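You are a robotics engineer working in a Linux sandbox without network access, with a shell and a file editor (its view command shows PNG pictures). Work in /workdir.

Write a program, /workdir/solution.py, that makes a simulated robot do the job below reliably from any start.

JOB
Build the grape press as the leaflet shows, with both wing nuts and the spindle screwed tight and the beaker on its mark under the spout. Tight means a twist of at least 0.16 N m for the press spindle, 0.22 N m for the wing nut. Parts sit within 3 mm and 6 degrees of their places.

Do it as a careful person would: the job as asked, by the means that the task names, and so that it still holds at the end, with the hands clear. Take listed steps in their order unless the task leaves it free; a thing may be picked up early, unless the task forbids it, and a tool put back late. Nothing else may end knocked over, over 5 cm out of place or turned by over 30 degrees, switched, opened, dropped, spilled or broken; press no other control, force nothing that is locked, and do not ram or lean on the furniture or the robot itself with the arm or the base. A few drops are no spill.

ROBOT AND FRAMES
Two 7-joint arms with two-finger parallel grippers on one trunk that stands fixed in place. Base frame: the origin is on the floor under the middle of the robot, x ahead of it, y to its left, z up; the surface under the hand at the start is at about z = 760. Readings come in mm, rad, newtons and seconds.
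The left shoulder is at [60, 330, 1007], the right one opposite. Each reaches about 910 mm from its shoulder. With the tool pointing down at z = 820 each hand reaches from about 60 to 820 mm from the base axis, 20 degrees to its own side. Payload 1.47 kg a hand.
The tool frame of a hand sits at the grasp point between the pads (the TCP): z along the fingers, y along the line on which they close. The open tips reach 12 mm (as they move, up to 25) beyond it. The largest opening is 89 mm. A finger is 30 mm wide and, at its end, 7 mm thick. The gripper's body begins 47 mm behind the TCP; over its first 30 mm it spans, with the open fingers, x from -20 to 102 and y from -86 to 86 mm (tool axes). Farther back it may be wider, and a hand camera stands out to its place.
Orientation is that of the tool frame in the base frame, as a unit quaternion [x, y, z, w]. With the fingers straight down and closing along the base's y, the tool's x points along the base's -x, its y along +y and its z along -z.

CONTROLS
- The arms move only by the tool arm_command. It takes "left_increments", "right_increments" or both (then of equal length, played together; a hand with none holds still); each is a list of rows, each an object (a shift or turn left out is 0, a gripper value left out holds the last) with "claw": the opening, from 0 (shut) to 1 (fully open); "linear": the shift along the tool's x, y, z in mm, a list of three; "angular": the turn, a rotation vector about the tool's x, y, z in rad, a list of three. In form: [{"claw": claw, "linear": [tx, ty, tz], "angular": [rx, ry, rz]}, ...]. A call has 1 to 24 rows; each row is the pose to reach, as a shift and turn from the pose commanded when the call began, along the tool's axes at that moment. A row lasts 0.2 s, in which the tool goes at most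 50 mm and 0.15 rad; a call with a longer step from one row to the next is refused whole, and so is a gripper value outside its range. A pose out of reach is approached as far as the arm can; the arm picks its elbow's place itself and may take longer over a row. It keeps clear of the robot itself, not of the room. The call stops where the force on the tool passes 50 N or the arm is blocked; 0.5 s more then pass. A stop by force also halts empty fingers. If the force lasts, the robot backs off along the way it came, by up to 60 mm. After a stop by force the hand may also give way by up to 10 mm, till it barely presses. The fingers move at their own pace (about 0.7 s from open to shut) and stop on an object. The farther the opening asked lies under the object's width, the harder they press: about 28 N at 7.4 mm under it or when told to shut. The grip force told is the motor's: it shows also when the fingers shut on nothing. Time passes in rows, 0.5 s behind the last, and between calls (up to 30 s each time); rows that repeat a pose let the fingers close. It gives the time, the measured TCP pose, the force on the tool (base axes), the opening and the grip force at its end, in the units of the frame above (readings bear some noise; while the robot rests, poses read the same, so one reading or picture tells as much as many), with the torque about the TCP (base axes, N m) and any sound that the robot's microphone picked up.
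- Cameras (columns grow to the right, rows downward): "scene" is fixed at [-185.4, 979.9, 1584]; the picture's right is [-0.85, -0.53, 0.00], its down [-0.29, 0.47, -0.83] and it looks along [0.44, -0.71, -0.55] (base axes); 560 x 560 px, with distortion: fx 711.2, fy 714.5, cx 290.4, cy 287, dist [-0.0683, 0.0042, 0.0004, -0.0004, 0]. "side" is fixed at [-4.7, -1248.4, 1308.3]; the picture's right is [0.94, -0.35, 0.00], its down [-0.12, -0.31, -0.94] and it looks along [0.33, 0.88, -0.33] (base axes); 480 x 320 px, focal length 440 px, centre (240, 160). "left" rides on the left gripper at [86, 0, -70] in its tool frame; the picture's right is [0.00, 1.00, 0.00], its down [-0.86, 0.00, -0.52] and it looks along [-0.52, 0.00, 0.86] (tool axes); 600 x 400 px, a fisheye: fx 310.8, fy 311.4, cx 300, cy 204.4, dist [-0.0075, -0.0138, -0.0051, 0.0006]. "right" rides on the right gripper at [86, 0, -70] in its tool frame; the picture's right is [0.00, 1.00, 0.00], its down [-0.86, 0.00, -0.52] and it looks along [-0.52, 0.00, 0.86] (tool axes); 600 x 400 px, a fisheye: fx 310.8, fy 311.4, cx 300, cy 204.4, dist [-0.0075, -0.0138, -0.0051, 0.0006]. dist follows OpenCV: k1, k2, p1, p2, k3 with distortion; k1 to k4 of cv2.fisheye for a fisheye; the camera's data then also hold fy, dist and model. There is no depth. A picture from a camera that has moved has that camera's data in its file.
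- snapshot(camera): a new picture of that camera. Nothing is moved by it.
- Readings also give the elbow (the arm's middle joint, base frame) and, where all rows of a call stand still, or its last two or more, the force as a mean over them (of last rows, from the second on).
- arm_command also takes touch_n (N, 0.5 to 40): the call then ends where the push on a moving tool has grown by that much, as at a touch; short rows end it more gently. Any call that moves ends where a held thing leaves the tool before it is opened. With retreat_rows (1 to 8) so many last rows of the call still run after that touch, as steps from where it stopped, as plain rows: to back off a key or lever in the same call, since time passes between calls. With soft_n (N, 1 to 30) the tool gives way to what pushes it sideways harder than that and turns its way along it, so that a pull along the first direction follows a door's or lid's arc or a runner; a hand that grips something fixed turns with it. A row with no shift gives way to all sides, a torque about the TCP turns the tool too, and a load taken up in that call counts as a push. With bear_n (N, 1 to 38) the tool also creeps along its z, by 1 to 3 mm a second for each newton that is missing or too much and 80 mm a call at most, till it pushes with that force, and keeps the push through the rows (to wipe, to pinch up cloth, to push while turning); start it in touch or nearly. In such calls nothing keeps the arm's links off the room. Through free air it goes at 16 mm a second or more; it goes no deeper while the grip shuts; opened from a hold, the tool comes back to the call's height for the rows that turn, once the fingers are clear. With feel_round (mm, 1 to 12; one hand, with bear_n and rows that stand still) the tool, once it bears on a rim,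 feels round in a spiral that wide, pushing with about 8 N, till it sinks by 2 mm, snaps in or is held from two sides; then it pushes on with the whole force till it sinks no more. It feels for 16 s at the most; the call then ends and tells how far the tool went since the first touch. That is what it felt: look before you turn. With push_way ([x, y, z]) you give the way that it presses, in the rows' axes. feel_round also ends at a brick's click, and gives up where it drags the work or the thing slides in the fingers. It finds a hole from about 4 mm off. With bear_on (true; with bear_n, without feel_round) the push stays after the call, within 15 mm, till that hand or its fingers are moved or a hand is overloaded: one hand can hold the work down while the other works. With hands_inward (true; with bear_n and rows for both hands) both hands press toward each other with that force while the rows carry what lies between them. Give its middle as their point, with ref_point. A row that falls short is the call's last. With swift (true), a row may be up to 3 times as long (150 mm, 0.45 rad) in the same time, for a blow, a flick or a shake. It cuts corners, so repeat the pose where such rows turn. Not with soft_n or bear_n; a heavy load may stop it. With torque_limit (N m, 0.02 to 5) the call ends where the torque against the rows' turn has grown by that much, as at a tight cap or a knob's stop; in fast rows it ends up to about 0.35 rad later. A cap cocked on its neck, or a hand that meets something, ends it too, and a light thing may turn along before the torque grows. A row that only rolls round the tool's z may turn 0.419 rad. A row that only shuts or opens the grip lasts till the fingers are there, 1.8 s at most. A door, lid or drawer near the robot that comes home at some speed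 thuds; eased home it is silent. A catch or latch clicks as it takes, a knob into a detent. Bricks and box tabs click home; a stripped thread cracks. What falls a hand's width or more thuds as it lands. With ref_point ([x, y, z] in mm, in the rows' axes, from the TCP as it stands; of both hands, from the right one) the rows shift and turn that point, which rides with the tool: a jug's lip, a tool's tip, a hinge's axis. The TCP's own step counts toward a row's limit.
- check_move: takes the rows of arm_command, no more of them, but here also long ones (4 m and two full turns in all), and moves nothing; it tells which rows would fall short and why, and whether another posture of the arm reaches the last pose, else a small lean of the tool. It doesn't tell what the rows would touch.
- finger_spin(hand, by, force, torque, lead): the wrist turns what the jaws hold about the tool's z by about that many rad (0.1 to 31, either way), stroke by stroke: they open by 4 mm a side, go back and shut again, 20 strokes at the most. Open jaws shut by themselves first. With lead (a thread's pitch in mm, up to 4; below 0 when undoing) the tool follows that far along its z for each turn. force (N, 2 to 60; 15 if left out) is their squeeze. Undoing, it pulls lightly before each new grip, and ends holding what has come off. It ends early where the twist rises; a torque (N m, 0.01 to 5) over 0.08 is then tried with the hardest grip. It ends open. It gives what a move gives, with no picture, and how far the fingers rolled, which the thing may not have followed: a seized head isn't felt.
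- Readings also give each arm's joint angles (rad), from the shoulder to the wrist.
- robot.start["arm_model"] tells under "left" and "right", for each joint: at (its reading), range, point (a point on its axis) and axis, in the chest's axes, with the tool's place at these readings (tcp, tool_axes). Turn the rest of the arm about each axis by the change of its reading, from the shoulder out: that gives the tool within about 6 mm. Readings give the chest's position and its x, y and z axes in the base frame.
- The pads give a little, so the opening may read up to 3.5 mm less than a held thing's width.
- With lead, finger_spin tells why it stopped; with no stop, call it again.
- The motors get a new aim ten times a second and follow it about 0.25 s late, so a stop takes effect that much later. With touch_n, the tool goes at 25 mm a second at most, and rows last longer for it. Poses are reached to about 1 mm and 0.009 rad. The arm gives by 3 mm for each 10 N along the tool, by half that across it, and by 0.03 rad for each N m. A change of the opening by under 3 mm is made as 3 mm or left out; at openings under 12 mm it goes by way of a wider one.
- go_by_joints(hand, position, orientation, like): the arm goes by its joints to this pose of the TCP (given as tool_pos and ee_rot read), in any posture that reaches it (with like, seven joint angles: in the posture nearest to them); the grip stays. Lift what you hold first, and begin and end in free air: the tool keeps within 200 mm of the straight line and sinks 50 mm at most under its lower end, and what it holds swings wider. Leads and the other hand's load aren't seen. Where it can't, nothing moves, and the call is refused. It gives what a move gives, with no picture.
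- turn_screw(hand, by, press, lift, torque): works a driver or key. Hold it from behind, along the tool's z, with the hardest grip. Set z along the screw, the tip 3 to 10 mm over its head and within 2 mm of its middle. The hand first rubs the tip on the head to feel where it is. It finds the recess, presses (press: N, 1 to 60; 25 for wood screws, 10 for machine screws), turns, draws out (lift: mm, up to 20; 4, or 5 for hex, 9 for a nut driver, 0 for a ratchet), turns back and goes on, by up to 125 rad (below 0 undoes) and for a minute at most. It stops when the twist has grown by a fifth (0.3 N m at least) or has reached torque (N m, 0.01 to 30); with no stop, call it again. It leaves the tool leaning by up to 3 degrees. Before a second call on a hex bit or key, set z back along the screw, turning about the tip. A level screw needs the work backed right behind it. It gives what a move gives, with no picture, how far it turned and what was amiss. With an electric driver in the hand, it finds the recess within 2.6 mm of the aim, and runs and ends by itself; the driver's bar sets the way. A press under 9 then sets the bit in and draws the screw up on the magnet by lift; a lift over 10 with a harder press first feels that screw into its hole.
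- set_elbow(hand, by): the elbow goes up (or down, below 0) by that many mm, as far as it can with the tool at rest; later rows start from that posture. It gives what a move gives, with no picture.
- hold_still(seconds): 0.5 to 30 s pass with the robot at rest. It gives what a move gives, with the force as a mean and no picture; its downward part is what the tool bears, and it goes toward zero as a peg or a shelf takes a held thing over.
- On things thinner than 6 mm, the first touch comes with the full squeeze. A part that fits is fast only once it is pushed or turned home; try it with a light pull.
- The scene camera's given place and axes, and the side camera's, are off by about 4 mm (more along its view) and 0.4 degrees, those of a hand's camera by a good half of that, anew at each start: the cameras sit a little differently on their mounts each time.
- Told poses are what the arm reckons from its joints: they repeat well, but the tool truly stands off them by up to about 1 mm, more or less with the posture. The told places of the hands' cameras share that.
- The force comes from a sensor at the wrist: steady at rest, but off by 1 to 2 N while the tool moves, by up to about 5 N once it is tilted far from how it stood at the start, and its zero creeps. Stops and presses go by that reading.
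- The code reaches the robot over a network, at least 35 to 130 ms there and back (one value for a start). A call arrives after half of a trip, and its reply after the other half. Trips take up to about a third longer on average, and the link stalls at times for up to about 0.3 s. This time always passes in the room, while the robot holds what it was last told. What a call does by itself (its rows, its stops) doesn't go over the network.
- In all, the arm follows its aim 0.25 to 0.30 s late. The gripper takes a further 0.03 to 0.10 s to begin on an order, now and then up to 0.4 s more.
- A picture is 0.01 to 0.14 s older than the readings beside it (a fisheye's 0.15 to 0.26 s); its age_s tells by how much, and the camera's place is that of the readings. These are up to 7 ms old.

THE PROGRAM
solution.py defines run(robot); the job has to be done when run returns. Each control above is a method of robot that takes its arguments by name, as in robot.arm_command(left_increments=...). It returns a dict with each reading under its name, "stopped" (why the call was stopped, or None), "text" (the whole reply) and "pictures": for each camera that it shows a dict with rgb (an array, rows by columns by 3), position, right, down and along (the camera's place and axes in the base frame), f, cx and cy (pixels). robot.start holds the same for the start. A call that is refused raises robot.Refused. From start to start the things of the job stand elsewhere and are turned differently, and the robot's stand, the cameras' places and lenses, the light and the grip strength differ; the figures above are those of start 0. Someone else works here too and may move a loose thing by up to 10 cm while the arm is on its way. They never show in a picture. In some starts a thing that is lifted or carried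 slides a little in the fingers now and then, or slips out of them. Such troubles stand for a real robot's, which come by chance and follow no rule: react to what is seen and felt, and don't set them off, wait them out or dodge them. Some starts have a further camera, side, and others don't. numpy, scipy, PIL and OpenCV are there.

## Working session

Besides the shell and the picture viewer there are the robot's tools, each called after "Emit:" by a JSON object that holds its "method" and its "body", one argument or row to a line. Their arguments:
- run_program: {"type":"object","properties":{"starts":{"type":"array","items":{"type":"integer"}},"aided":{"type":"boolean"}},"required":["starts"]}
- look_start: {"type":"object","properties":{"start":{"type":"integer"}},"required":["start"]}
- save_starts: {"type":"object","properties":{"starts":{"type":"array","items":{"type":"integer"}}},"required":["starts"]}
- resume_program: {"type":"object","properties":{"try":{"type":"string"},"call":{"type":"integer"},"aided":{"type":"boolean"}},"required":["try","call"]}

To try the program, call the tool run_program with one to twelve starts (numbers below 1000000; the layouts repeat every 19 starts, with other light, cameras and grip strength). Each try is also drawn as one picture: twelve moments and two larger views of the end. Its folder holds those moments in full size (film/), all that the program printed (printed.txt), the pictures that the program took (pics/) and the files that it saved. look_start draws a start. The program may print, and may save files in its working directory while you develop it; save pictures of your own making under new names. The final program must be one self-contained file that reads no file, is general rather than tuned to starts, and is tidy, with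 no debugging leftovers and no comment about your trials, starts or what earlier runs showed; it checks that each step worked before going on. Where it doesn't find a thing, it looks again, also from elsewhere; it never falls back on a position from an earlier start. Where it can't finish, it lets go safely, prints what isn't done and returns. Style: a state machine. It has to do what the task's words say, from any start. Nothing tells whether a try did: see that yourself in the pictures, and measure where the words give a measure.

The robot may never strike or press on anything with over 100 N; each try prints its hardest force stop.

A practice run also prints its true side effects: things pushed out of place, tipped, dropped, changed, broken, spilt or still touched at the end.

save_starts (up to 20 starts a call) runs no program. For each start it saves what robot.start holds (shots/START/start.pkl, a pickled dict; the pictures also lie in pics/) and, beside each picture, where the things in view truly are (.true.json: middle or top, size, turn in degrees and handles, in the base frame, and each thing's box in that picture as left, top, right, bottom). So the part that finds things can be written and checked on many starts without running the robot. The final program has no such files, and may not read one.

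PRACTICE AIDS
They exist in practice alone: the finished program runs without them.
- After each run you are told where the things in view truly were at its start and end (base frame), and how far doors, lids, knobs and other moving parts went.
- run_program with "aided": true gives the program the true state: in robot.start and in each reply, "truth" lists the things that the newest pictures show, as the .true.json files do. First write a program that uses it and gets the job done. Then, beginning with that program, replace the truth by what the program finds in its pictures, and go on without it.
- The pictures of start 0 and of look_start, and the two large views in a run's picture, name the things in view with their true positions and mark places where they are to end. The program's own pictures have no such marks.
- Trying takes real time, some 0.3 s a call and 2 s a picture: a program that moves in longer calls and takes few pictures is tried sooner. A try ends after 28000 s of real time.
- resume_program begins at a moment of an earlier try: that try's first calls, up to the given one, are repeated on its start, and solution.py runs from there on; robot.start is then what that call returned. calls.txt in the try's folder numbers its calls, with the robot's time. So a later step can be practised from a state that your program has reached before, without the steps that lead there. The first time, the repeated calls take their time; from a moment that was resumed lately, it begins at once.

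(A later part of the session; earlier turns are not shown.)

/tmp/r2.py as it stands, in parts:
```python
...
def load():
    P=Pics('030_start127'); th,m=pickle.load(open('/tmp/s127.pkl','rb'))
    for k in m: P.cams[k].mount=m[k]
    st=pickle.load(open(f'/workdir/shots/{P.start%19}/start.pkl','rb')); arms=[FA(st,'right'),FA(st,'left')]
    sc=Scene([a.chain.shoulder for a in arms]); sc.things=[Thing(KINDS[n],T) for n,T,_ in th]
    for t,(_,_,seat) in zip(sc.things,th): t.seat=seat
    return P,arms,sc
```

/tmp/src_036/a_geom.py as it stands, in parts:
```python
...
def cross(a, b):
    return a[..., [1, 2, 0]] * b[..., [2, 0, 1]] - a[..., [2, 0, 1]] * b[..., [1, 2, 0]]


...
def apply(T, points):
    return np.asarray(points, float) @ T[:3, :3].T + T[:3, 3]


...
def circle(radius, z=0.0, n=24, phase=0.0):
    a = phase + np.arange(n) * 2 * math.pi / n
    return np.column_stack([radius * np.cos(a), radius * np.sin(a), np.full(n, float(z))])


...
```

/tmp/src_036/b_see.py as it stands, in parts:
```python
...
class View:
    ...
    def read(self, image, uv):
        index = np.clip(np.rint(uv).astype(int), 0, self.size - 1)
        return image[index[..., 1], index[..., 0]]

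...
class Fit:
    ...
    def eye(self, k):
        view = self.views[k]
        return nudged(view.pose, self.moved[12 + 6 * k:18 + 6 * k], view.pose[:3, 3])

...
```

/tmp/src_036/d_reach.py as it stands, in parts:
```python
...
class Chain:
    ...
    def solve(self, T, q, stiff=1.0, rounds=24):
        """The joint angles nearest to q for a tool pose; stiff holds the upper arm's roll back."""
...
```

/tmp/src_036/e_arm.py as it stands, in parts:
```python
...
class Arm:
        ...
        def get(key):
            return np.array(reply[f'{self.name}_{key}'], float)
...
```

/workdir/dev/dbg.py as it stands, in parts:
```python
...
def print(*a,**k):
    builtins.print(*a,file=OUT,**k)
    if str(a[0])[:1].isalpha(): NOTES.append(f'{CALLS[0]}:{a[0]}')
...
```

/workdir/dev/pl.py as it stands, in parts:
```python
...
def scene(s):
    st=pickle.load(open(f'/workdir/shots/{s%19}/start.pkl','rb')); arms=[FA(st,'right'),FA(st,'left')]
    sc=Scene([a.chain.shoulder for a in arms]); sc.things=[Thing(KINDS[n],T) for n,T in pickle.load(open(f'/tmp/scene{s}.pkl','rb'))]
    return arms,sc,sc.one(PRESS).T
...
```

View /workdir/pics/a.png

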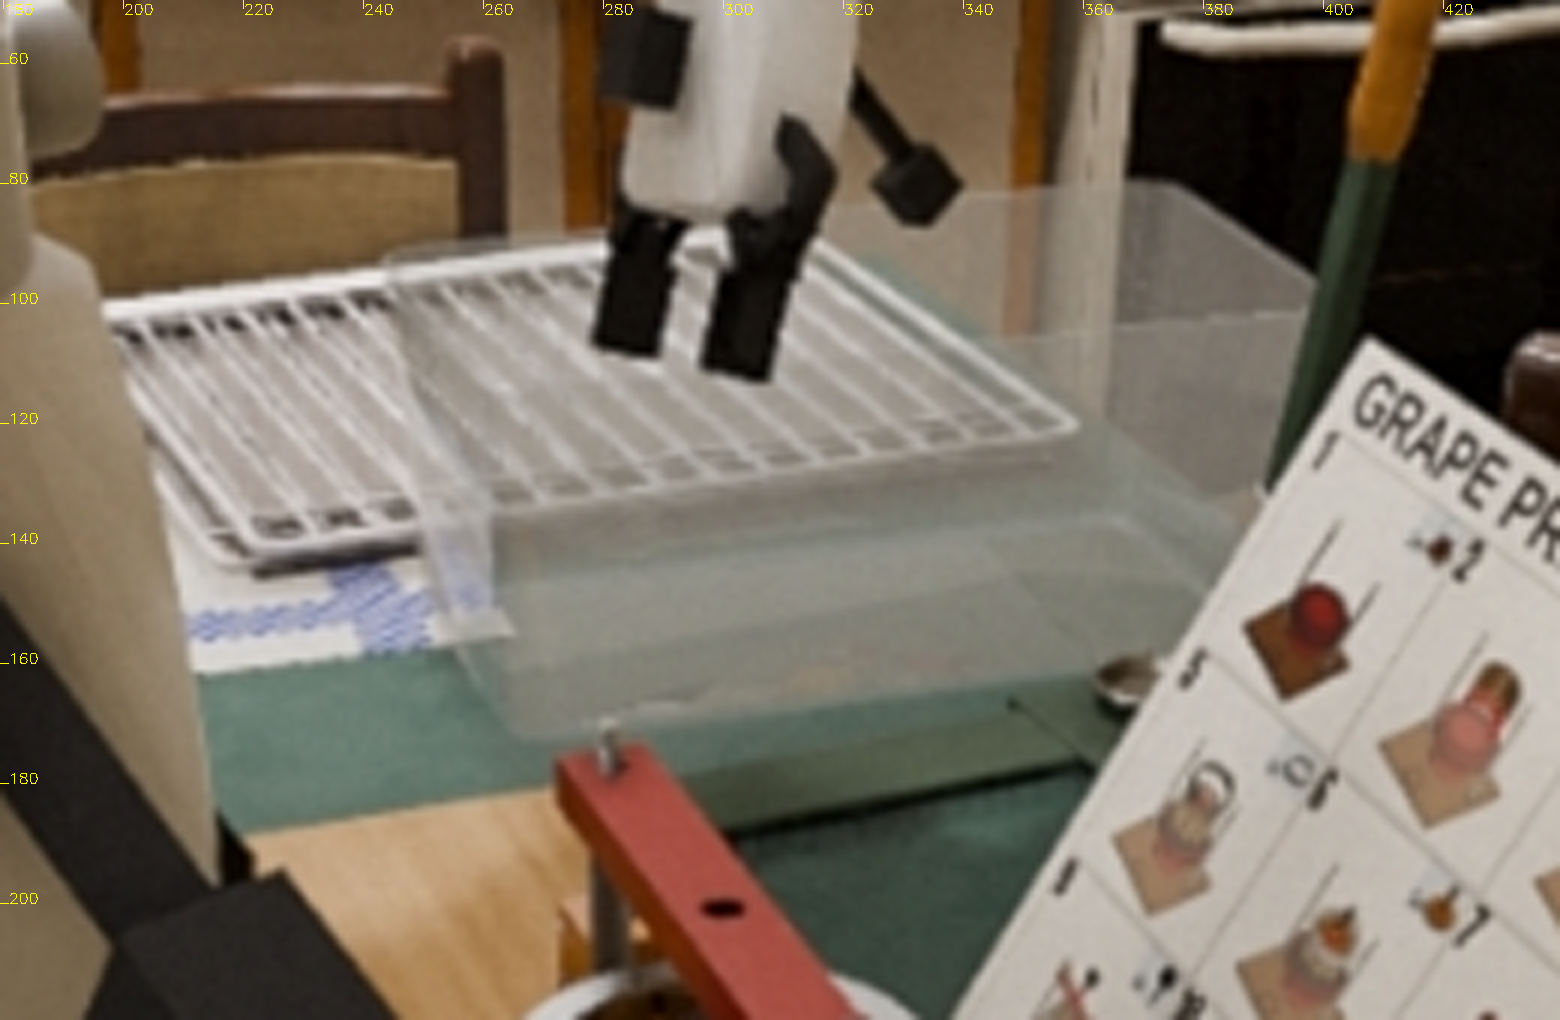

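View /workdir/pics/b.png

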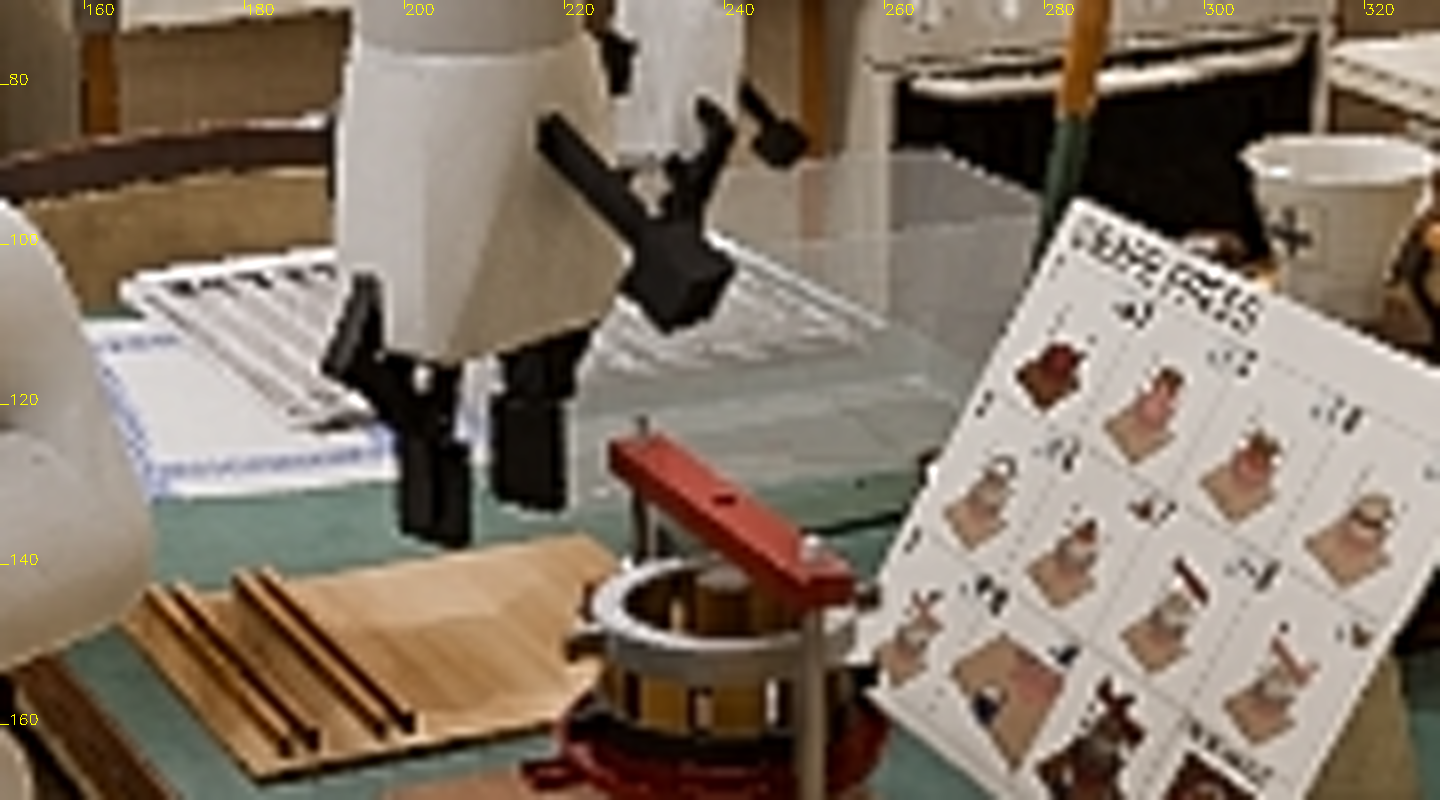

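```bash
cd /workdir; cat > /tmp/tri.py <<'E'
import json,numpy as np,cv2
def ray(f,uv):
    p=json.load(open(f)); K=np.array([[p['f'],0,p['cx']],[0,p.get('fy',p['f']),p['cy']],[0,0,1]]); uv=np.array(uv,float).reshape(-1,1,2)
    if p.get('model')=='fisheye': xy=cv2.fisheye.undistortPoints(uv,K,np.array(p['dist']))
    else: xy=cv2.undistortPoints(uv,K,np.array(p.get('dist',[0,0,0,0,0]),float))
    xy=xy.reshape(-1,2); d=xy[:,:1]*p['right']+xy[:,1:]*p['down']+p['along']
    return np.array(p['position']),d/np.linalg.norm(d,axis=1,keepdims=True)
def meet(*rs):
    A=sum(np.eye(3)-np.outer(d[0],d[0]) for o,d in rs); b=sum((np.eye(3)-np.outer(d[0],d[0]))@o for o,d in rs); return np.linalg.solve(A,b)
def atz(r,z): o,d=r; return (o+d*((z-o[2])/d[:,2:])).round(0)
if __name__=='__main__':
    D='/workdir/runs/039_start151/pics/'
    print(meet(ray(D+'490_scene.json',(373,80)),ray(D+'492_side.json',(266.5,88.5))))
    o,d=ray(D+'490_scene.json',[(261,135),(398,102)]); n=np.cross(*d)
    o2,d2=ray(D+'491_left.json',[(140,0),(150,124),(168,230),(196,310)]); print(o2)
    print((o2+d2*(((o-o2)@n)/(d2@n))[:,None]).round(0))
    for z in (900,915,930,945): print(z,atz(ray(D+'490_scene.json',[(261,135),(398,102),(373,80),(243,93)]),z).tolist())
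    print(atz(ray(D+'490_scene.json',[(266,173),(370,158)]),760).tolist())
E
python3 /tmp/tri.py; python3 - <<'E'
import cv2,numpy as np
im=cv2.imread('/workdir/runs/039_start151/pics/491_left.png'); cv2.imwrite('/workdir/pics/a.png',cv2.resize(im,None,fx=2.5,fy=2.5,interpolation=cv2.INTER_CUBIC))
E
```

```text
[927.6343231  336.76361311 951.52849235]
[748.  231.7 990.1]
[[727. 259. 885.]
 [671. 264. 877.]
 [570. 276. 861.]
 [326. 295. 827.]]
900 [[553.0, 185.0, 900.0], [984.0, 285.0, 900.0], [1011.0, 489.0, 900.0], [600.0, 505.0, 900.0]]
915 [[542.0, 150.0, 915.0], [961.0, 247.0, 915.0], [987.0, 445.0, 915.0], [588.0, 460.0, 915.0]]
930 [[531.0, 114.0, 930.0], [937.0, 208.0, 930.0], [962.0, 400.0, 930.0], [576.0, 415.0, 930.0]]
945 [[520.0, 78.0, 945.0], [914.0, 169.0, 945.0], [938.0, 356.0, 945.0], [563.0, 370.0, 945.0]]
[[587.0, 261.0, 760.0], [893.0, 253.0, 760.0]]
```

View /workdir/pics/a.png

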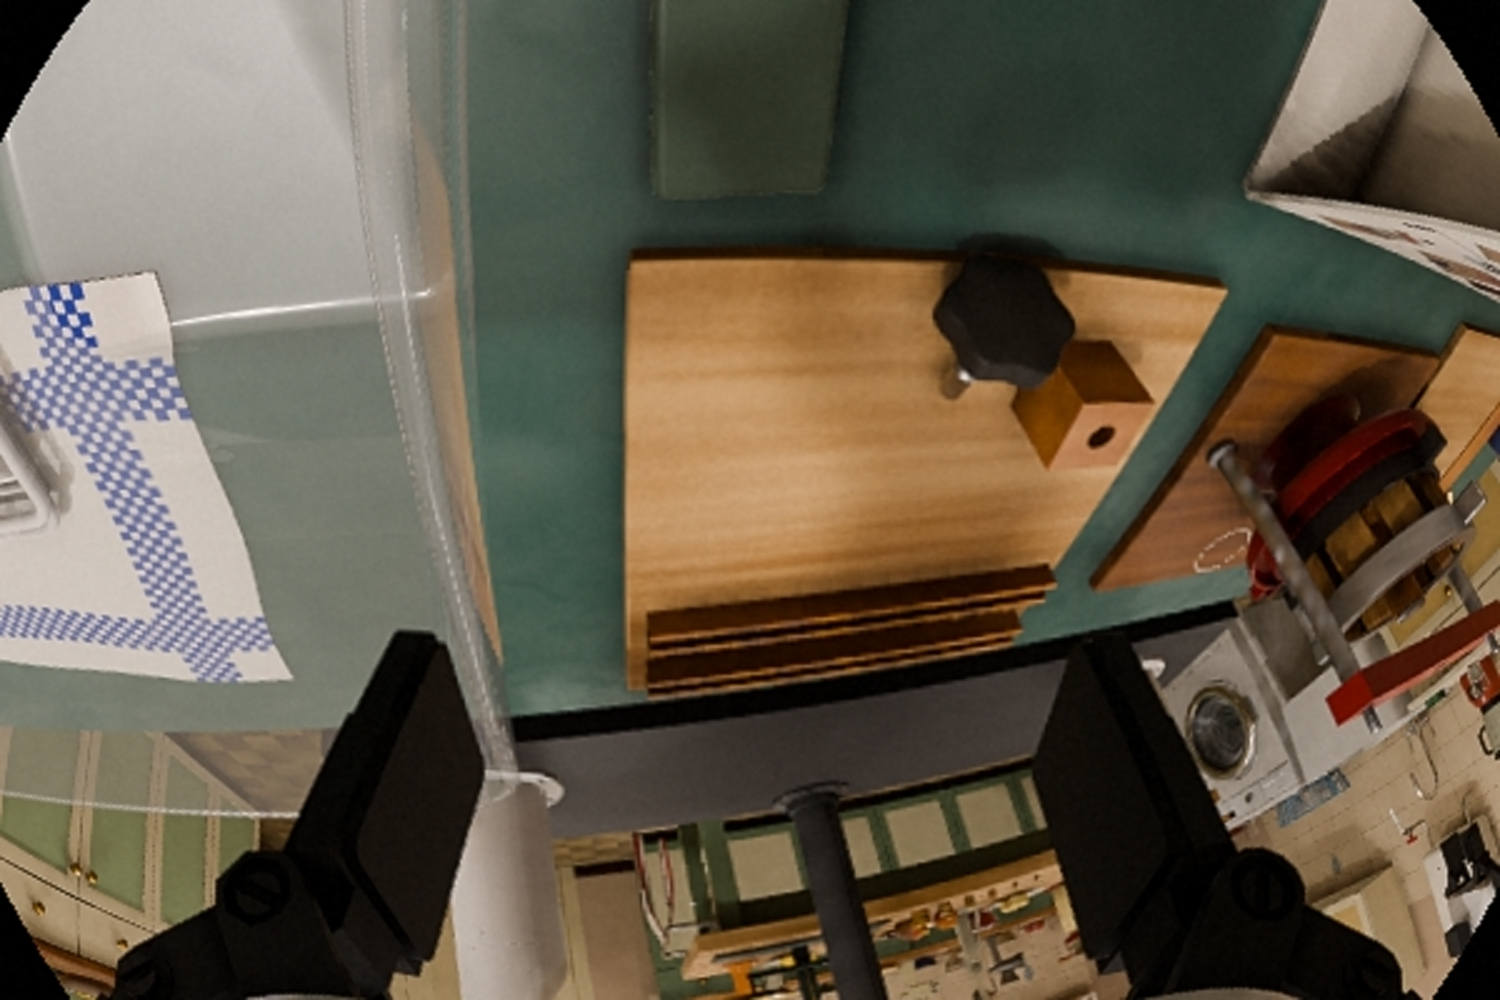

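```bash
cd /workdir; cat > /tmp/bin.py <<'E'
import sys; sys.path.insert(0,'/tmp')
from tri import *
import glob,math,pickle
D='/workdir/runs/039_start151/pics/'
for z in (905,915,925,935): print(z,atz(ray(D+'491_left.json',[(140,0),(150,124),(168,230),(196,310),(100,326)]),z).tolist())
def proj(f,P):
    p=json.load(open(f)); c=(np.array(P,float)-p['position'])@np.array([p['right'],p['down'],p['along']]).T
    K=np.array([[p['f'],0,p['cx']],[0,p.get('fy',p['f']),p['cy']],[0,0,1]])
    if p.get('model')=='fisheye': return cv2.fisheye.projectPoints(c.reshape(-1,1,3),np.zeros(3),np.zeros(3),K,np.array(p['dist']))[0].reshape(-1,2)
    return cv2.projectPoints(c,np.zeros(3),np.zeros(3),K,np.array(p.get('dist',[0]*5),float))[0].reshape(-1,2)
print(glob.glob('/workdir/shots/18/*'),glob.glob('/workdir/shots/18/pics/*'))
print(json.load(open('/workdir/shots/18/pics/000_scene.true.json'))[:2])
E
python3 /tmp/bin.py; ls /tmp/scene*.pkl | wc -l; sed -n 150,220p src/c_kit.py
```

```text
905 [[731.0, 254.0, 905.0], [690.0, 256.0, 905.0], [631.0, 261.0, 905.0], [528.0, 265.0, 905.0], [498.0, 360.0, 905.0]]
915 [[733.0, 251.0, 915.0], [697.0, 253.0, 915.0], [645.0, 258.0, 915.0], [554.0, 261.0, 915.0], [528.0, 345.0, 915.0]]
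925 [[735.0, 249.0, 925.0], [704.0, 250.0, 925.0], [659.0, 254.0, 925.0], [580.0, 257.0, 925.0], [557.0, 330.0, 925.0]]
935 [[737.0, 246.0, 935.0], [710.0, 248.0, 935.0], [672.0, 251.0, 935.0], [605.0, 253.0, 935.0], [586.0, 314.0, 935.0]]
['/workdir/shots/18/start.pkl', '/workdir/shots/18/pics'] ['/workdir/shots/18/pics/000_scene.png', '/workdir/shots/18/pics/000_left.json', '/workdir/shots/18/pics/000_left.png', '/workdir/shots/18/pics/000_side.true.json', '/workdir/shots/18/pics/000_scene.json', '/workdir/shots/18/pics/000_scene.true.json', '/workdir/shots/18/pics/000_right.true.json', '/workdir/shots/18/pics/000_right.png', '/workdir/shots/18/pics/000_left.true.json', '/workdir/shots/18/pics/000_side.json', '/workdir/shots/18/pics/000_right.json', '/workdir/shots/18/pics/000_side.png']
19

def rotations_about_z(half, step):
    return np.array([rot(EZ * a) for a in span(half, step)])


def streaks(length, z):
    """Level rows of probes in many directions."""
    return np.array([np.outer(span(length, length / 4), way) + EZ * z for way in circle(1, 0, 36)[:18]])


class Kind:
    """A sort of thing: its shape, how to spot it and the ways it may lie.

    Where its middle lies at height over the ground, one set of probes round that middle shows
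    its tint and the halo doesn't. usual and unusual are rotations in which to look for it, and sure
    is the share of its edges that has to be found. It may be busy (full of corners), level (always
    upright on the table) or turned (round about its z). weight is in N; play is how far apart
    the tries lie when it misses its hole.
    """

    def __init__(self, name, build, step, middle, height, tint, probes, halo, usual, unusual=None,
                 busy=False, sure=0.55, level=False, weight=0.3, play=1.7, lugs=None, turned=False):
        self.name, self.shape, self.rough = name, build(step), build(2 * step)
        self.middle, self.height = np.array(middle, float), height
        self.tint, self.probes, self.halo = tint, probes.reshape(-1, *probes.shape[-2:]), halo
        self.usual, self.unusual = usual, usual if unusual is None else unusual
        self.busy, self.sure, self.level, self.lugs, self.turned = busy, sure, level, lugs, turned
        self.weight, self.play = weight, play
        self.corners = np.vstack([s.corners for s in self.shape.solids])
        self.radius = np.linalg.norm(self.corners - self.middle, axis=1).max()
        self.coarse = np.clip(self.radius / 30, 1.3, 2.4)

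    def shown_by(self, fit):
        """Whether a fit found enough of the edges, in all directions and in more than one picture."""
        return (fit.match > self.sure and fit.weakest > 0.18 and fit.evidence > 2 * min(self.radius, 35)
                and len(fit.views) > 1)

    def balls(self):
        return np.vstack([skin(solid, 4 * self.shape.step) for solid in self.shape.solids])


UPRIGHT = [EZ]
TRAY_AREA, TRAY_HALO = grid(span(140, 35), span(120, 30), [0]), circle(1, 0, 4) * (175, 150, 0)
PRESS = Kind('press base', press_shape, 4, (0, 0, PLATE), PLATE - TABLE, 'red', circle(35, 0, 8), circle(110, 0, 8),
             rotations_about_z(0.5, 0.06), lying(UPRIGHT, 90, 2 * math.pi), level=True)
RACK = Kind('rack tray', rack_shape, 5, (0, 0, BOARD), 10, 'warm', TRAY_AREA, TRAY_HALO,
            rotations_about_z(0.2, 0.04), level=True)
MAT = Kind('mat tray', mat_shape, 5, (0, 0, BOARD), 10, 'warm', TRAY_AREA, TRAY_HALO,
           rotations_about_z(0.2, 0.04), level=True)
LEAFLET = Kind('leaflet', leaflet_shape, 5, (75.5, 0, 891), 131, 'white',
               np.array([(75 * u, y, 131 * u) for u in span(0.9, 0.3) for y in span(200, 40)]),
               np.array([(-85, -100, -131), (-85, 100, -131), (-40, -230, -70), (-40, 230, -70)]),
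               rotations_about_z(0.3, 0.03), level=True)
STAVE = Kind('stave', stave_shape, 2, (0, 0, 38), 6, 'warm', streaks(30, 3), circle(50, 0, 8),
             lying(directions(9, 0, 0)[:20], 2, math.pi), lying(directions(11, 0), 8, math.pi), busy=True)
HOOP = Kind('lower hoop', hoop_shape, 3, (0, 0, 8), 8, 'black', circle(65.5, 6, 20), circle(40, 0, 8),
            lying(UPRIGHT, 30, math.pi), lying(directions(9, 18), 1, math.pi), weight=2, lugs=lugs_shape(2, 16))
RING = Kind('top ring', ring_shape, 3, (0, 0, 10), 10, 'grey', circle(60, 8, 20), circle(35, 0, 8),
            lying(UPRIGHT, 30, math.pi), lying(directions(9, 18), 1, math.pi), weight=2, lugs=lugs_shape(2, 14))
PLUNGER = Kind('plunger', plunger_shape, 3, (0, 0, 45), 45, 'grey', circle(6, 29, 4), circle(26, 29, 8),
               lying(UPRIGHT, 1, math.pi), lying(directions(10, -40), 1, math.pi), weight=3, turned=True)
YOKE = Kind('yoke', yoke_shape, 3, (0, 0, 9), 9, 'red', streaks(112, 8), circle(135, 0, 8),
            lying(UPRIGHT, 60, math.pi), rolled(directions(4, -20, 20), 2), sure=0.68, weight=4)
NUT = Kind('wing nut', nut_shape, 1.5, (0, 0, 9), 9, 'warm', circle(5, 0, 4), circle(32, 0, 8),
           lying(directions(15), 12, math.pi), busy=True, sure=0.5)
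SPINDLE = Kind('spindle', spindle_shape, 1.5, (0, 0, 4), 23, 'black', circle(9, 4, 8), circle(45, 0, 8),
               lying(directions(9, 0, 54), 2, math.pi / 3), lying(directions(10), 2, math.pi / 3),
               sure=0.5, weight=1.6, play=4.5, turned=True)
BEAKER = Kind('beaker', beaker_shape, 2, (0, 0, 18), 20, 'enamel', circle(15, 12, 12), circle(42, 8, 8),
              lying(directions(9, 45), 1, math.pi), lying(directions(10), 1, math.pi), sure=0.52, turned=True)Traceback (most recent call last):
  File "/tmp/bin.py", line 12, in <module>
    print(json.load(open('/workdir/shots/18/pics/000_scene.true.json'))[:2])
          ~~~~~~~~~~~~~~~~~~~~~~~~~~~~~~~~~~~~~~~~~~~~~~~~~~~~~~~~~~~~~^^^^
KeyError: slice(None, 2, None)
```

```bash
cd /workdir; cat > /tmp/bin2.py <<'E'
import sys; sys.path.insert(0,'/tmp')
from tri import *
import glob,math,pickle
def proj(f,P):
    p=json.load(open(f)); c=(np.array(P,float)-p['position'])@np.array([p['right'],p['down'],p['along']]).T
    K=np.array([[p['f'],0,p['cx']],[0,p.get('fy',p['f']),p['cy']],[0,0,1]])
    if p.get('model')=='fisheye':
        r=np.hypot(c[:,0],c[:,1]); t=np.arctan2(r,c[:,2]); k=p['dist']; s=t*(1+k[0]*t**2+k[1]*t**4+k[2]*t**6+k[3]*t**8)/r
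        uv=c[:,:2]*s[:,None]*[K[0,0],K[1,1]]+K[:2,2]; uv[t>1.3]=-999; return uv
    return cv2.projectPoints(c,np.zeros(3),np.zeros(3),K,np.array(p.get('dist',[0]*5),float))[0].reshape(-1,2)
ims=[]
for s in range(19):
    T=dict(pickle.load(open(f'/tmp/scene{s}.pkl','rb')))['rack tray']
    runs=[r for r in sorted(glob.glob('/workdir/runs/03[036]_*')) if int(r.split('start')[1])%19==s]
    fs=sorted([f for f in glob.glob(runs[-1]+'/pics/*_left.json') if '/000' not in f])
    w=lambda y,z:np.array([(x,y,z,1) for x in range(60,500,20)])@T.T[:, :3]
    # picture that shows the bin's near edge best
    def score(f):
        uv=proj(f,np.vstack([w(185,760),w(185,920)])); p=json.load(open(f))
        return ((uv>10)&(uv<(590,330))).all(1).sum()
    f=max(fs[:12],key=score); im=cv2.imread(f[:-5]+'.png'); im=(255*(im/255.)**0.8).astype(np.uint8)
    for y,z,c in ((180,760,(0,255,255)),(180,920,(0,0,255)),(215,920,(255,0,0))):
        for u in proj(f,w(y,z)): cv2.circle(im,tuple(int(a) for a in u),1,c,-1)
    cv2.putText(im,f'{s} {T[:2,3].round(0)}',(4,20),0,0.7,(255,255,255),2); ims.append(cv2.resize(im,(480,320),interpolation=cv2.INTER_AREA))
ims.append(ims[0]*0)
cv2.imwrite('/workdir/pics/a.png',np.vstack([np.hstack(ims[i:i+4]) for i in range(0,20,4)]))
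E
python3 /tmp/bin2.py
```

```text
(no output)
```

View /workdir/pics/a.png

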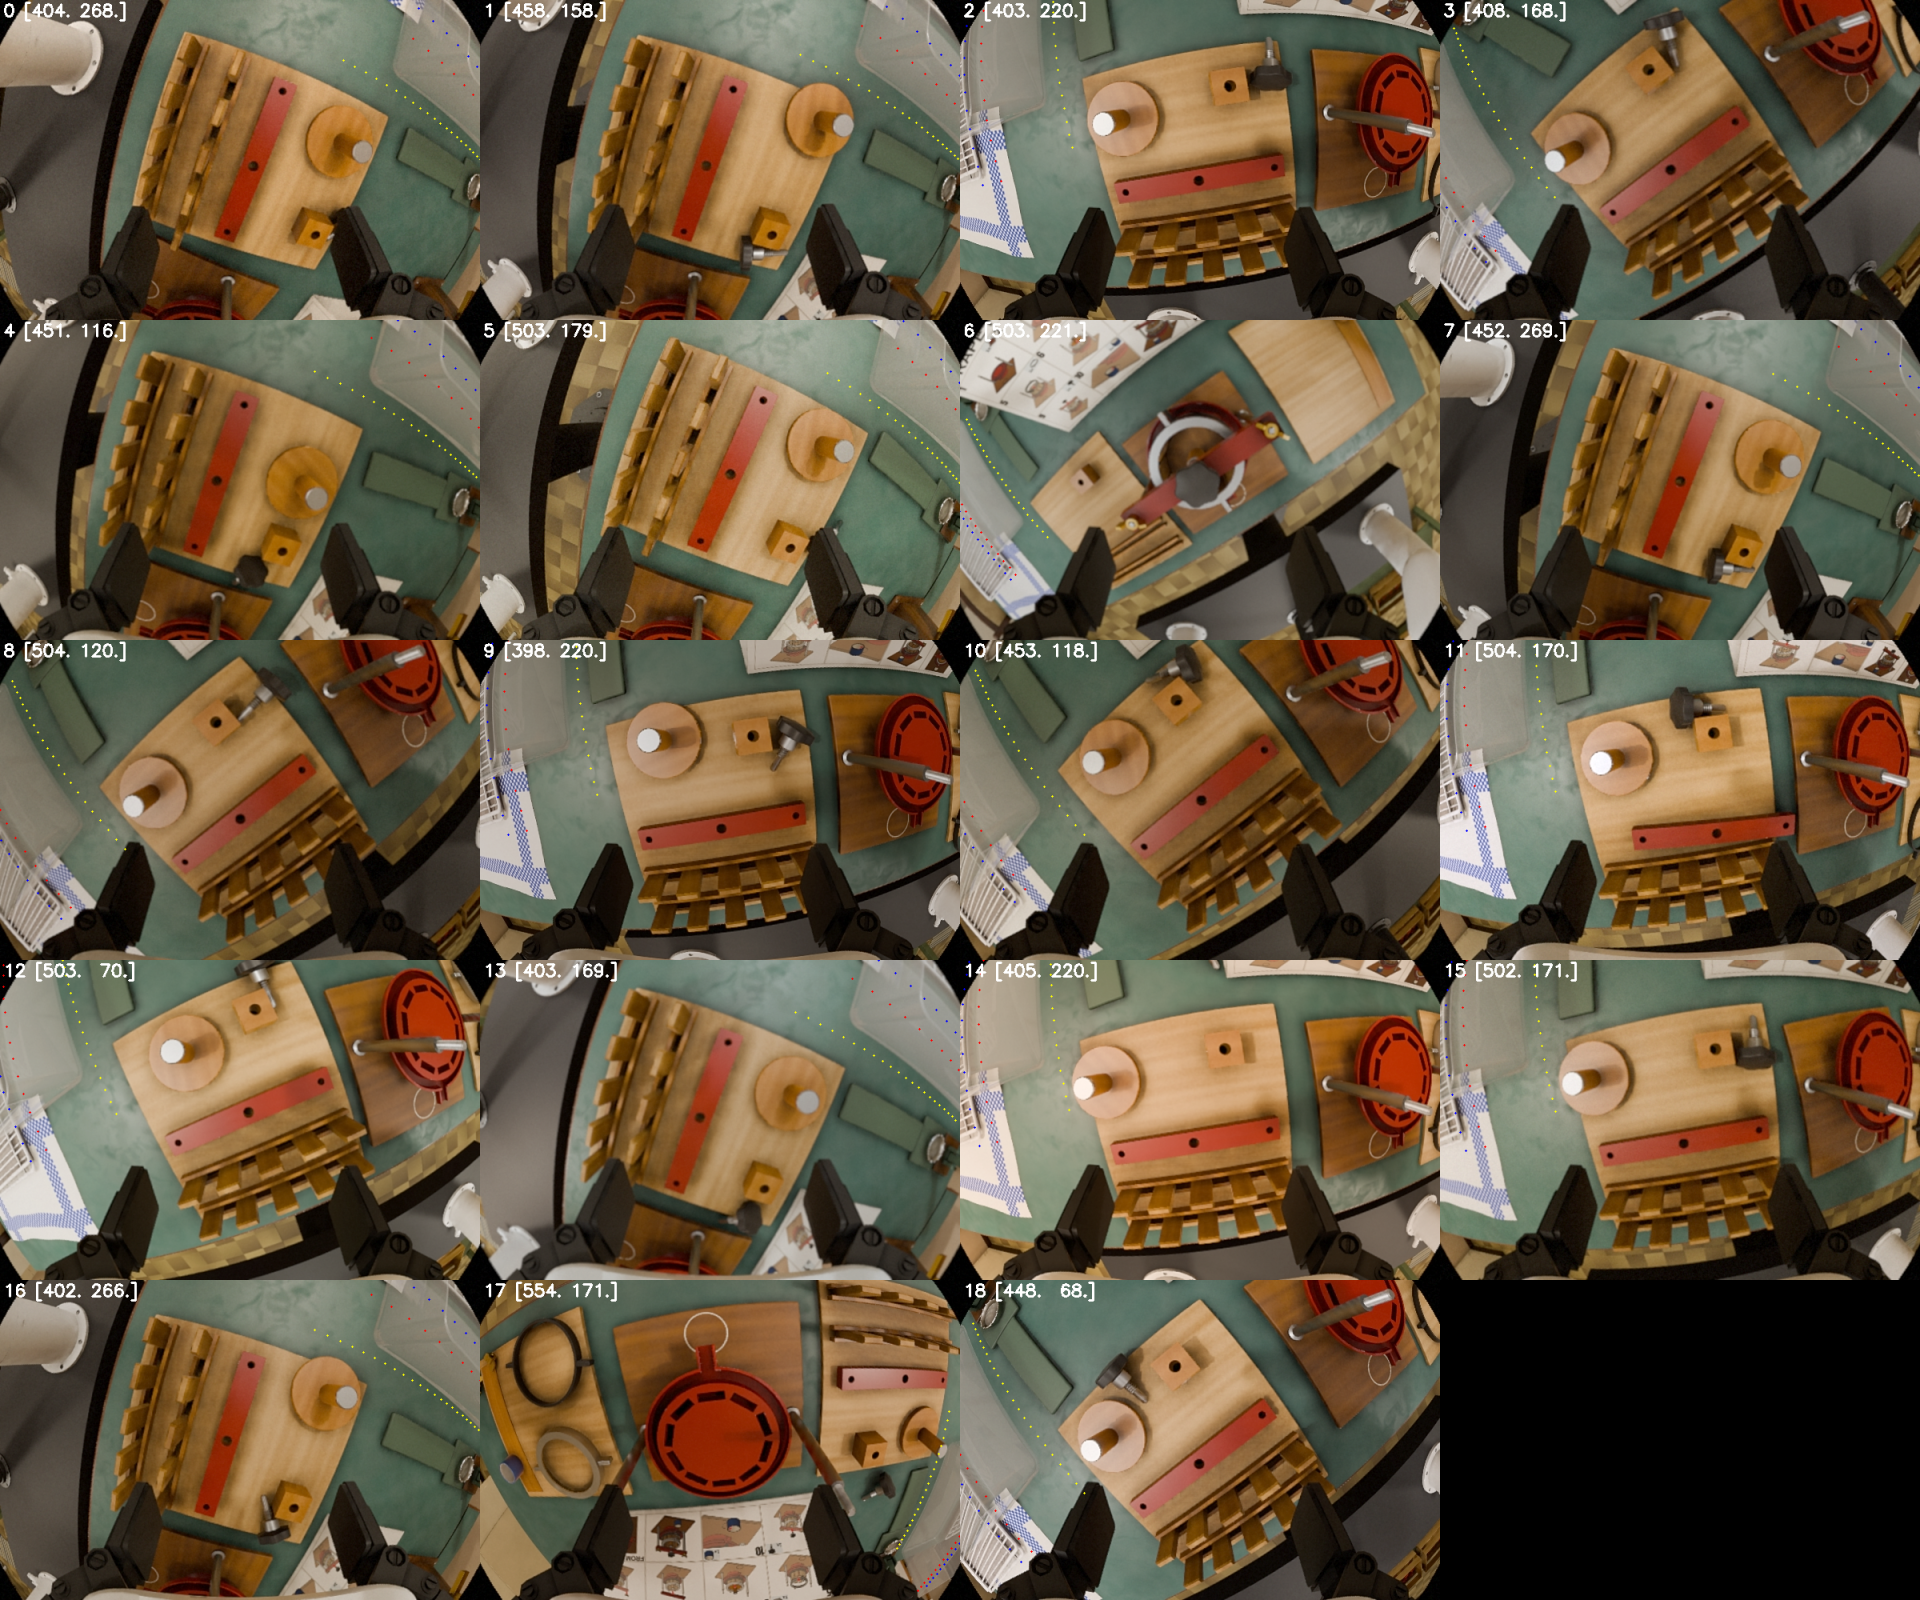

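```bash
cd /workdir; cat > /tmp/bin3.py <<'E'
exec(open('/tmp/bin2.py').read().split('ims=[]')[0])
T=dict(pickle.load(open(f'/tmp/scene18.pkl','rb')))['rack tray']; print(T.round(3))
D='/workdir/runs/036_start151/pics/'; ims=[]
for f in (D+'491_left.json',D+'494_left.json',D+'000_left.json','/workdir/runs/039_start151/pics/491_left.json'):
    w=lambda y,z:np.array([(x,y,z,1) for x in range(100,520,20)])@T.T[:, :3]
    im=cv2.imread(f[:-5]+'.png'); im=cv2.createCLAHE(3,(4,4)).apply(cv2.cvtColor(im,cv2.COLOR_BGR2GRAY)); im=cv2.resize(cv2.cvtColor(im,cv2.COLOR_GRAY2BGR),None,fx=1.6,fy=1.6,interpolation=cv2.INTER_CUBIC)
    for y,z,c in ((205,760,(0,255,255)),(185,920,(0,0,255)),(180,950,(255,0,0))):
        for u in proj(f,w(y,z)): cv2.circle(im,tuple(int(a*1.6) for a in u),2,c,-1)
    ims.append(im)
cv2.imwrite('/workdir/pics/a.png',np.vstack([np.hstack(ims[i:i+2]) for i in (0,2)]))
E
python3 /tmp/bin3.py
```

```text
[[ 1.00000e+00  6.00000e-03  0.00000e+00  4.48072e+02]
 [-6.00000e-03  1.00000e+00  0.00000e+00  6.77330e+01]
 [-0.00000e+00 -0.00000e+00  1.00000e+00  1.60000e-02]
 [ 0.00000e+00  0.00000e+00  0.00000e+00  1.00000e+00]]
```

View /workdir/pics/a.png

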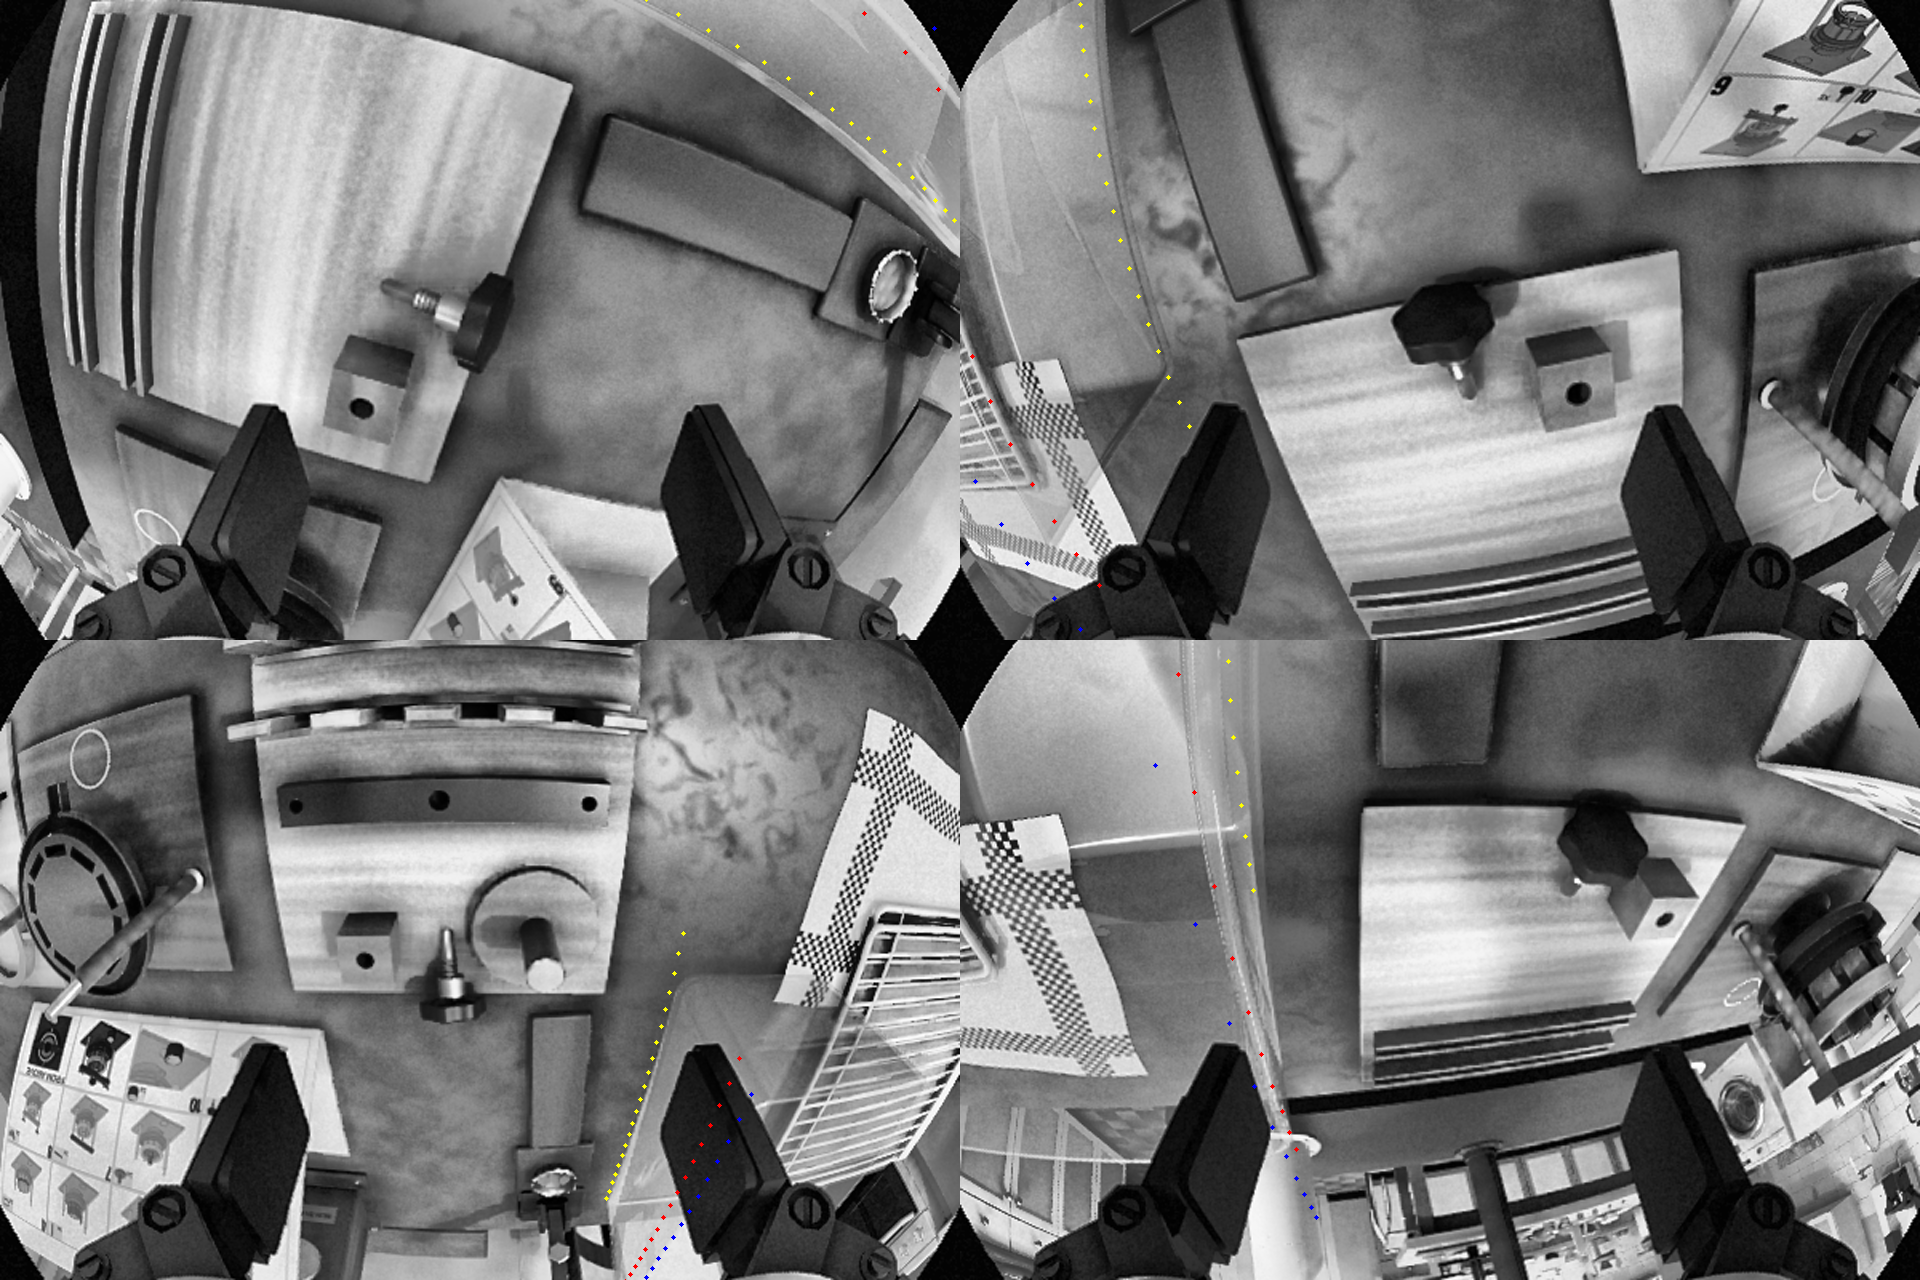

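```bash
cd /workdir; cat > /tmp/bin4.py <<'E'
exec(open('/tmp/bin2.py').read().split('ims=[]')[0])
D='/workdir/runs/036_start151/pics/'; E='/workdir/runs/039_start151/pics/'
print(meet(ray(E+'491_left.json',(203,322)),ray(D+'494_left.json',(47,350))))
print(meet(ray(E+'491_left.json',(203,322)),ray(E+'490_scene.json',(257,121))))
for z in (915,925,935,945,955): print(z,atz(ray(E+'491_left.json',[(203,322)]),z),atz(ray(D+'494_left.json',[(47,350)]),z))
# scene pictures of all layouts, bin region enlarged, with a box drawn in the rack's frame
ims=[]
for s in range(19):
    T=dict(pickle.load(open(f'/tmp/scene{s}.pkl','rb')))['rack tray']
    for cam in ('scene','side'):
        f=f'/workdir/shots/{s}/pics/000_{cam}.json'
        if not glob.glob(f): continue
        B=np.array([(x,y,z,1) for x in (120,500) for y in (205,420) for z in (760,930)])@T.T[:,:3]
        uv=proj(f,B); im=cv2.imread(f[:-5]+'.png')
        lo,hi=uv.min(0)-12,uv.max(0)+12
        vis=(np.clip(hi,0,im.shape[1::-1])-np.clip(lo,0,im.shape[1::-1])).prod()/(hi-lo).prod()
        print(s,cam,json.load(open(f))['position'],lo.round(),hi.round(),round(vis,2))
E
python3 /tmp/bin4.py
```

```text
[584.28657183 253.79205107 937.96901482]
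[560.99463353 252.62082981 918.3932398 ]
915 [[528. 260. 915.]] [[556. 309. 915.]]
925 [[557. 256. 925.]] [[566. 289. 925.]]
935 [[587. 252. 935.]] [[577. 268. 935.]]
945 [[616. 249. 945.]] [[587. 247. 945.]]
955 [[645. 245. 955.]] [[597. 227. 955.]]
0 scene [-185.4, 979.9, 1584.0] [-229.  271.] [ 91. 548.] 0.28
0 side [-4.7, -1248.4, 1308.3] [187.  75.] [307. 153.] 1.0
1 scene [879.2, -749.9, 1430.7] [485. 109.] [740. 299.] 0.29
1 side [96.3, -982.3, 1230.8] [193.  40.] [323. 124.] 1.0
2 scene [164.9, 698.3, 1482.1] [-450.  309.] [ 81. 722.] 0.09
2 side [967.0, 498.6, 1337.0] [207. 282.] [ 676. 1179.] 0.02
3 scene [913.2, -434.1, 1642.0] [527. 206.] [821. 462.] 0.11
3 side [142.1, -1073.4, 1106.0] [209.  78.] [342. 156.] 1.0
4 scene [805.0, 357.5, 1582.3] [121. 541.] [ 619. 1126.] 0.03
4 side [179.0, -1095.5, 1229.1] [204.  42.] [334. 124.] 1.0
5 scene [710.5, -647.0, 1711.4] [409.  79.] [607. 243.] 0.76
5 side [-23.9, -1298.5, 1368.5] [198.  62.] [318. 141.] 1.0
6 scene [258.0, -867.4, 1428.2] [286.  64.] [463. 181.] 1.0
6 side [2.7, 729.4, 1207.4] [-226.  110.] [ 65. 351.] 0.19
7 scene [919.5, -107.6, 1727.3] [483. 278.] [743. 529.] 0.29
7 side [-608.3, 1245.0, 1568.8] [ -3. 141.] [140. 261.] 0.98
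8 scene [-94.2, 354.3, 1509.2] [-251.  194.] [ 17. 499.] 0.06
8 side [91.6, 1011.0, 1250.5] [-187.  167.] [103. 352.] 0.29
9 scene [912.0, -34.1, 1677.0] [501. 360.] [762. 628.] 0.17
9 side [-20.9, -912.9, 1284.8] [144.  38.] [272. 126.] 1.0
10 scene [1008.4, -105.3, 1643.3] [513. 367.] [788. 662.] 0.11
10 side [-5.1, -1024.1, 1230.6] [133.  50.] [275. 142.] 1.0
11 scene [4.3, -830.5, 1537.0] [96. 23.] [287. 173.] 1.0
11 side [123.0, 748.7, 1195.3] [-408.  150.] [ 26. 442.] 0.04
12 scene [149.4, -950.1, 1513.7] [190.  16.] [383. 159.] 1.0
12 side [241.7, 629.4, 1213.2] [-594.  183.] [ 21. 536.] 0.01
13 scene [69.8, -909.5, 1433.6] [219.  54.] [401. 182.] 1.0
13 side [72.3, 740.4, 1100.0] [-378.  139.] [ 56. 438.] 0.08
14 scene [1012.8, 390.4, 1973.7] [335. 443.] [630. 800.] 0.25
14 side [87.2, 790.3, 1221.9] [-301.  159.] [ 87. 446.] 0.13
15 scene [71.0, 307.8, 1721.0] [-220.  192.] [ 61. 489.] 0.22
15 side [153.6, 729.5, 1242.1] [-356.  136.] [ 59. 429.] 0.09
16 scene [883.9, 350.2, 1707.3] [347. 416.] [590. 764.] 0.36
16 side [115.6, -935.9, 1322.1] [167.  32.] [304. 124.] 1.0
17 scene [127.5, -750.3, 1547.8] [165.  -1.] [354. 148.] 0.99
17 side [167.2, -1345.3, 1229.7] [223.  81.] [344. 156.] 1.0
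18 scene [16.6, 186.7, 1713.2] [-302.  214.] [ 14. 536.] 0.05
18 side [108.4, 636.3, 1133.0] [-422.  158.] [ 34. 468.] 0.04
```

```bash
cd /workdir; cat > /tmp/bin5.py <<'E'
exec(open('/tmp/bin2.py').read().split('ims=[]')[0])
ims=[]
for s,cam in ((6,'scene'),(11,'scene'),(12,'scene'),(13,'scene'),(7,'side'),(3,'side')):
    T=dict(pickle.load(open(f'/tmp/scene{s}.pkl','rb')))['rack tray']
    f=f'/workdir/shots/{s}/pics/000_{cam}.json'
    B=np.array([(x,y,z,1) for x in (120,500) for y in (205,420) for z in (760,950)])@T.T[:,:3]
    uv=proj(f,B); im=cv2.imread(f[:-5]+'.png'); c=(uv.min(0)+uv.max(0))/2; k=620/(uv.max(0)-uv.min(0)+20)[0]
    M=np.array([[k,0,320-k*c[0]],[0,k,260-k*c[1]]]); im=cv2.warpAffine(im,M,(640,520),flags=cv2.INTER_CUBIC)
    for z,col in ((930,(0,255,255)),(950,(0,0,255))):
        for u in proj(f,np.array([(x,210,z,1) for x in range(120,500,30)])@T.T[:,:3]): cv2.circle(im,tuple(int(a) for a in M@(*u,1)),2,col,-1)
    ims.append(im)
cv2.imwrite('/workdir/pics/a.png',np.vstack([np.hstack(ims[i:i+3]) for i in (0,3)]))
E
python3 /tmp/bin5.py
```

```text
(no output)
```

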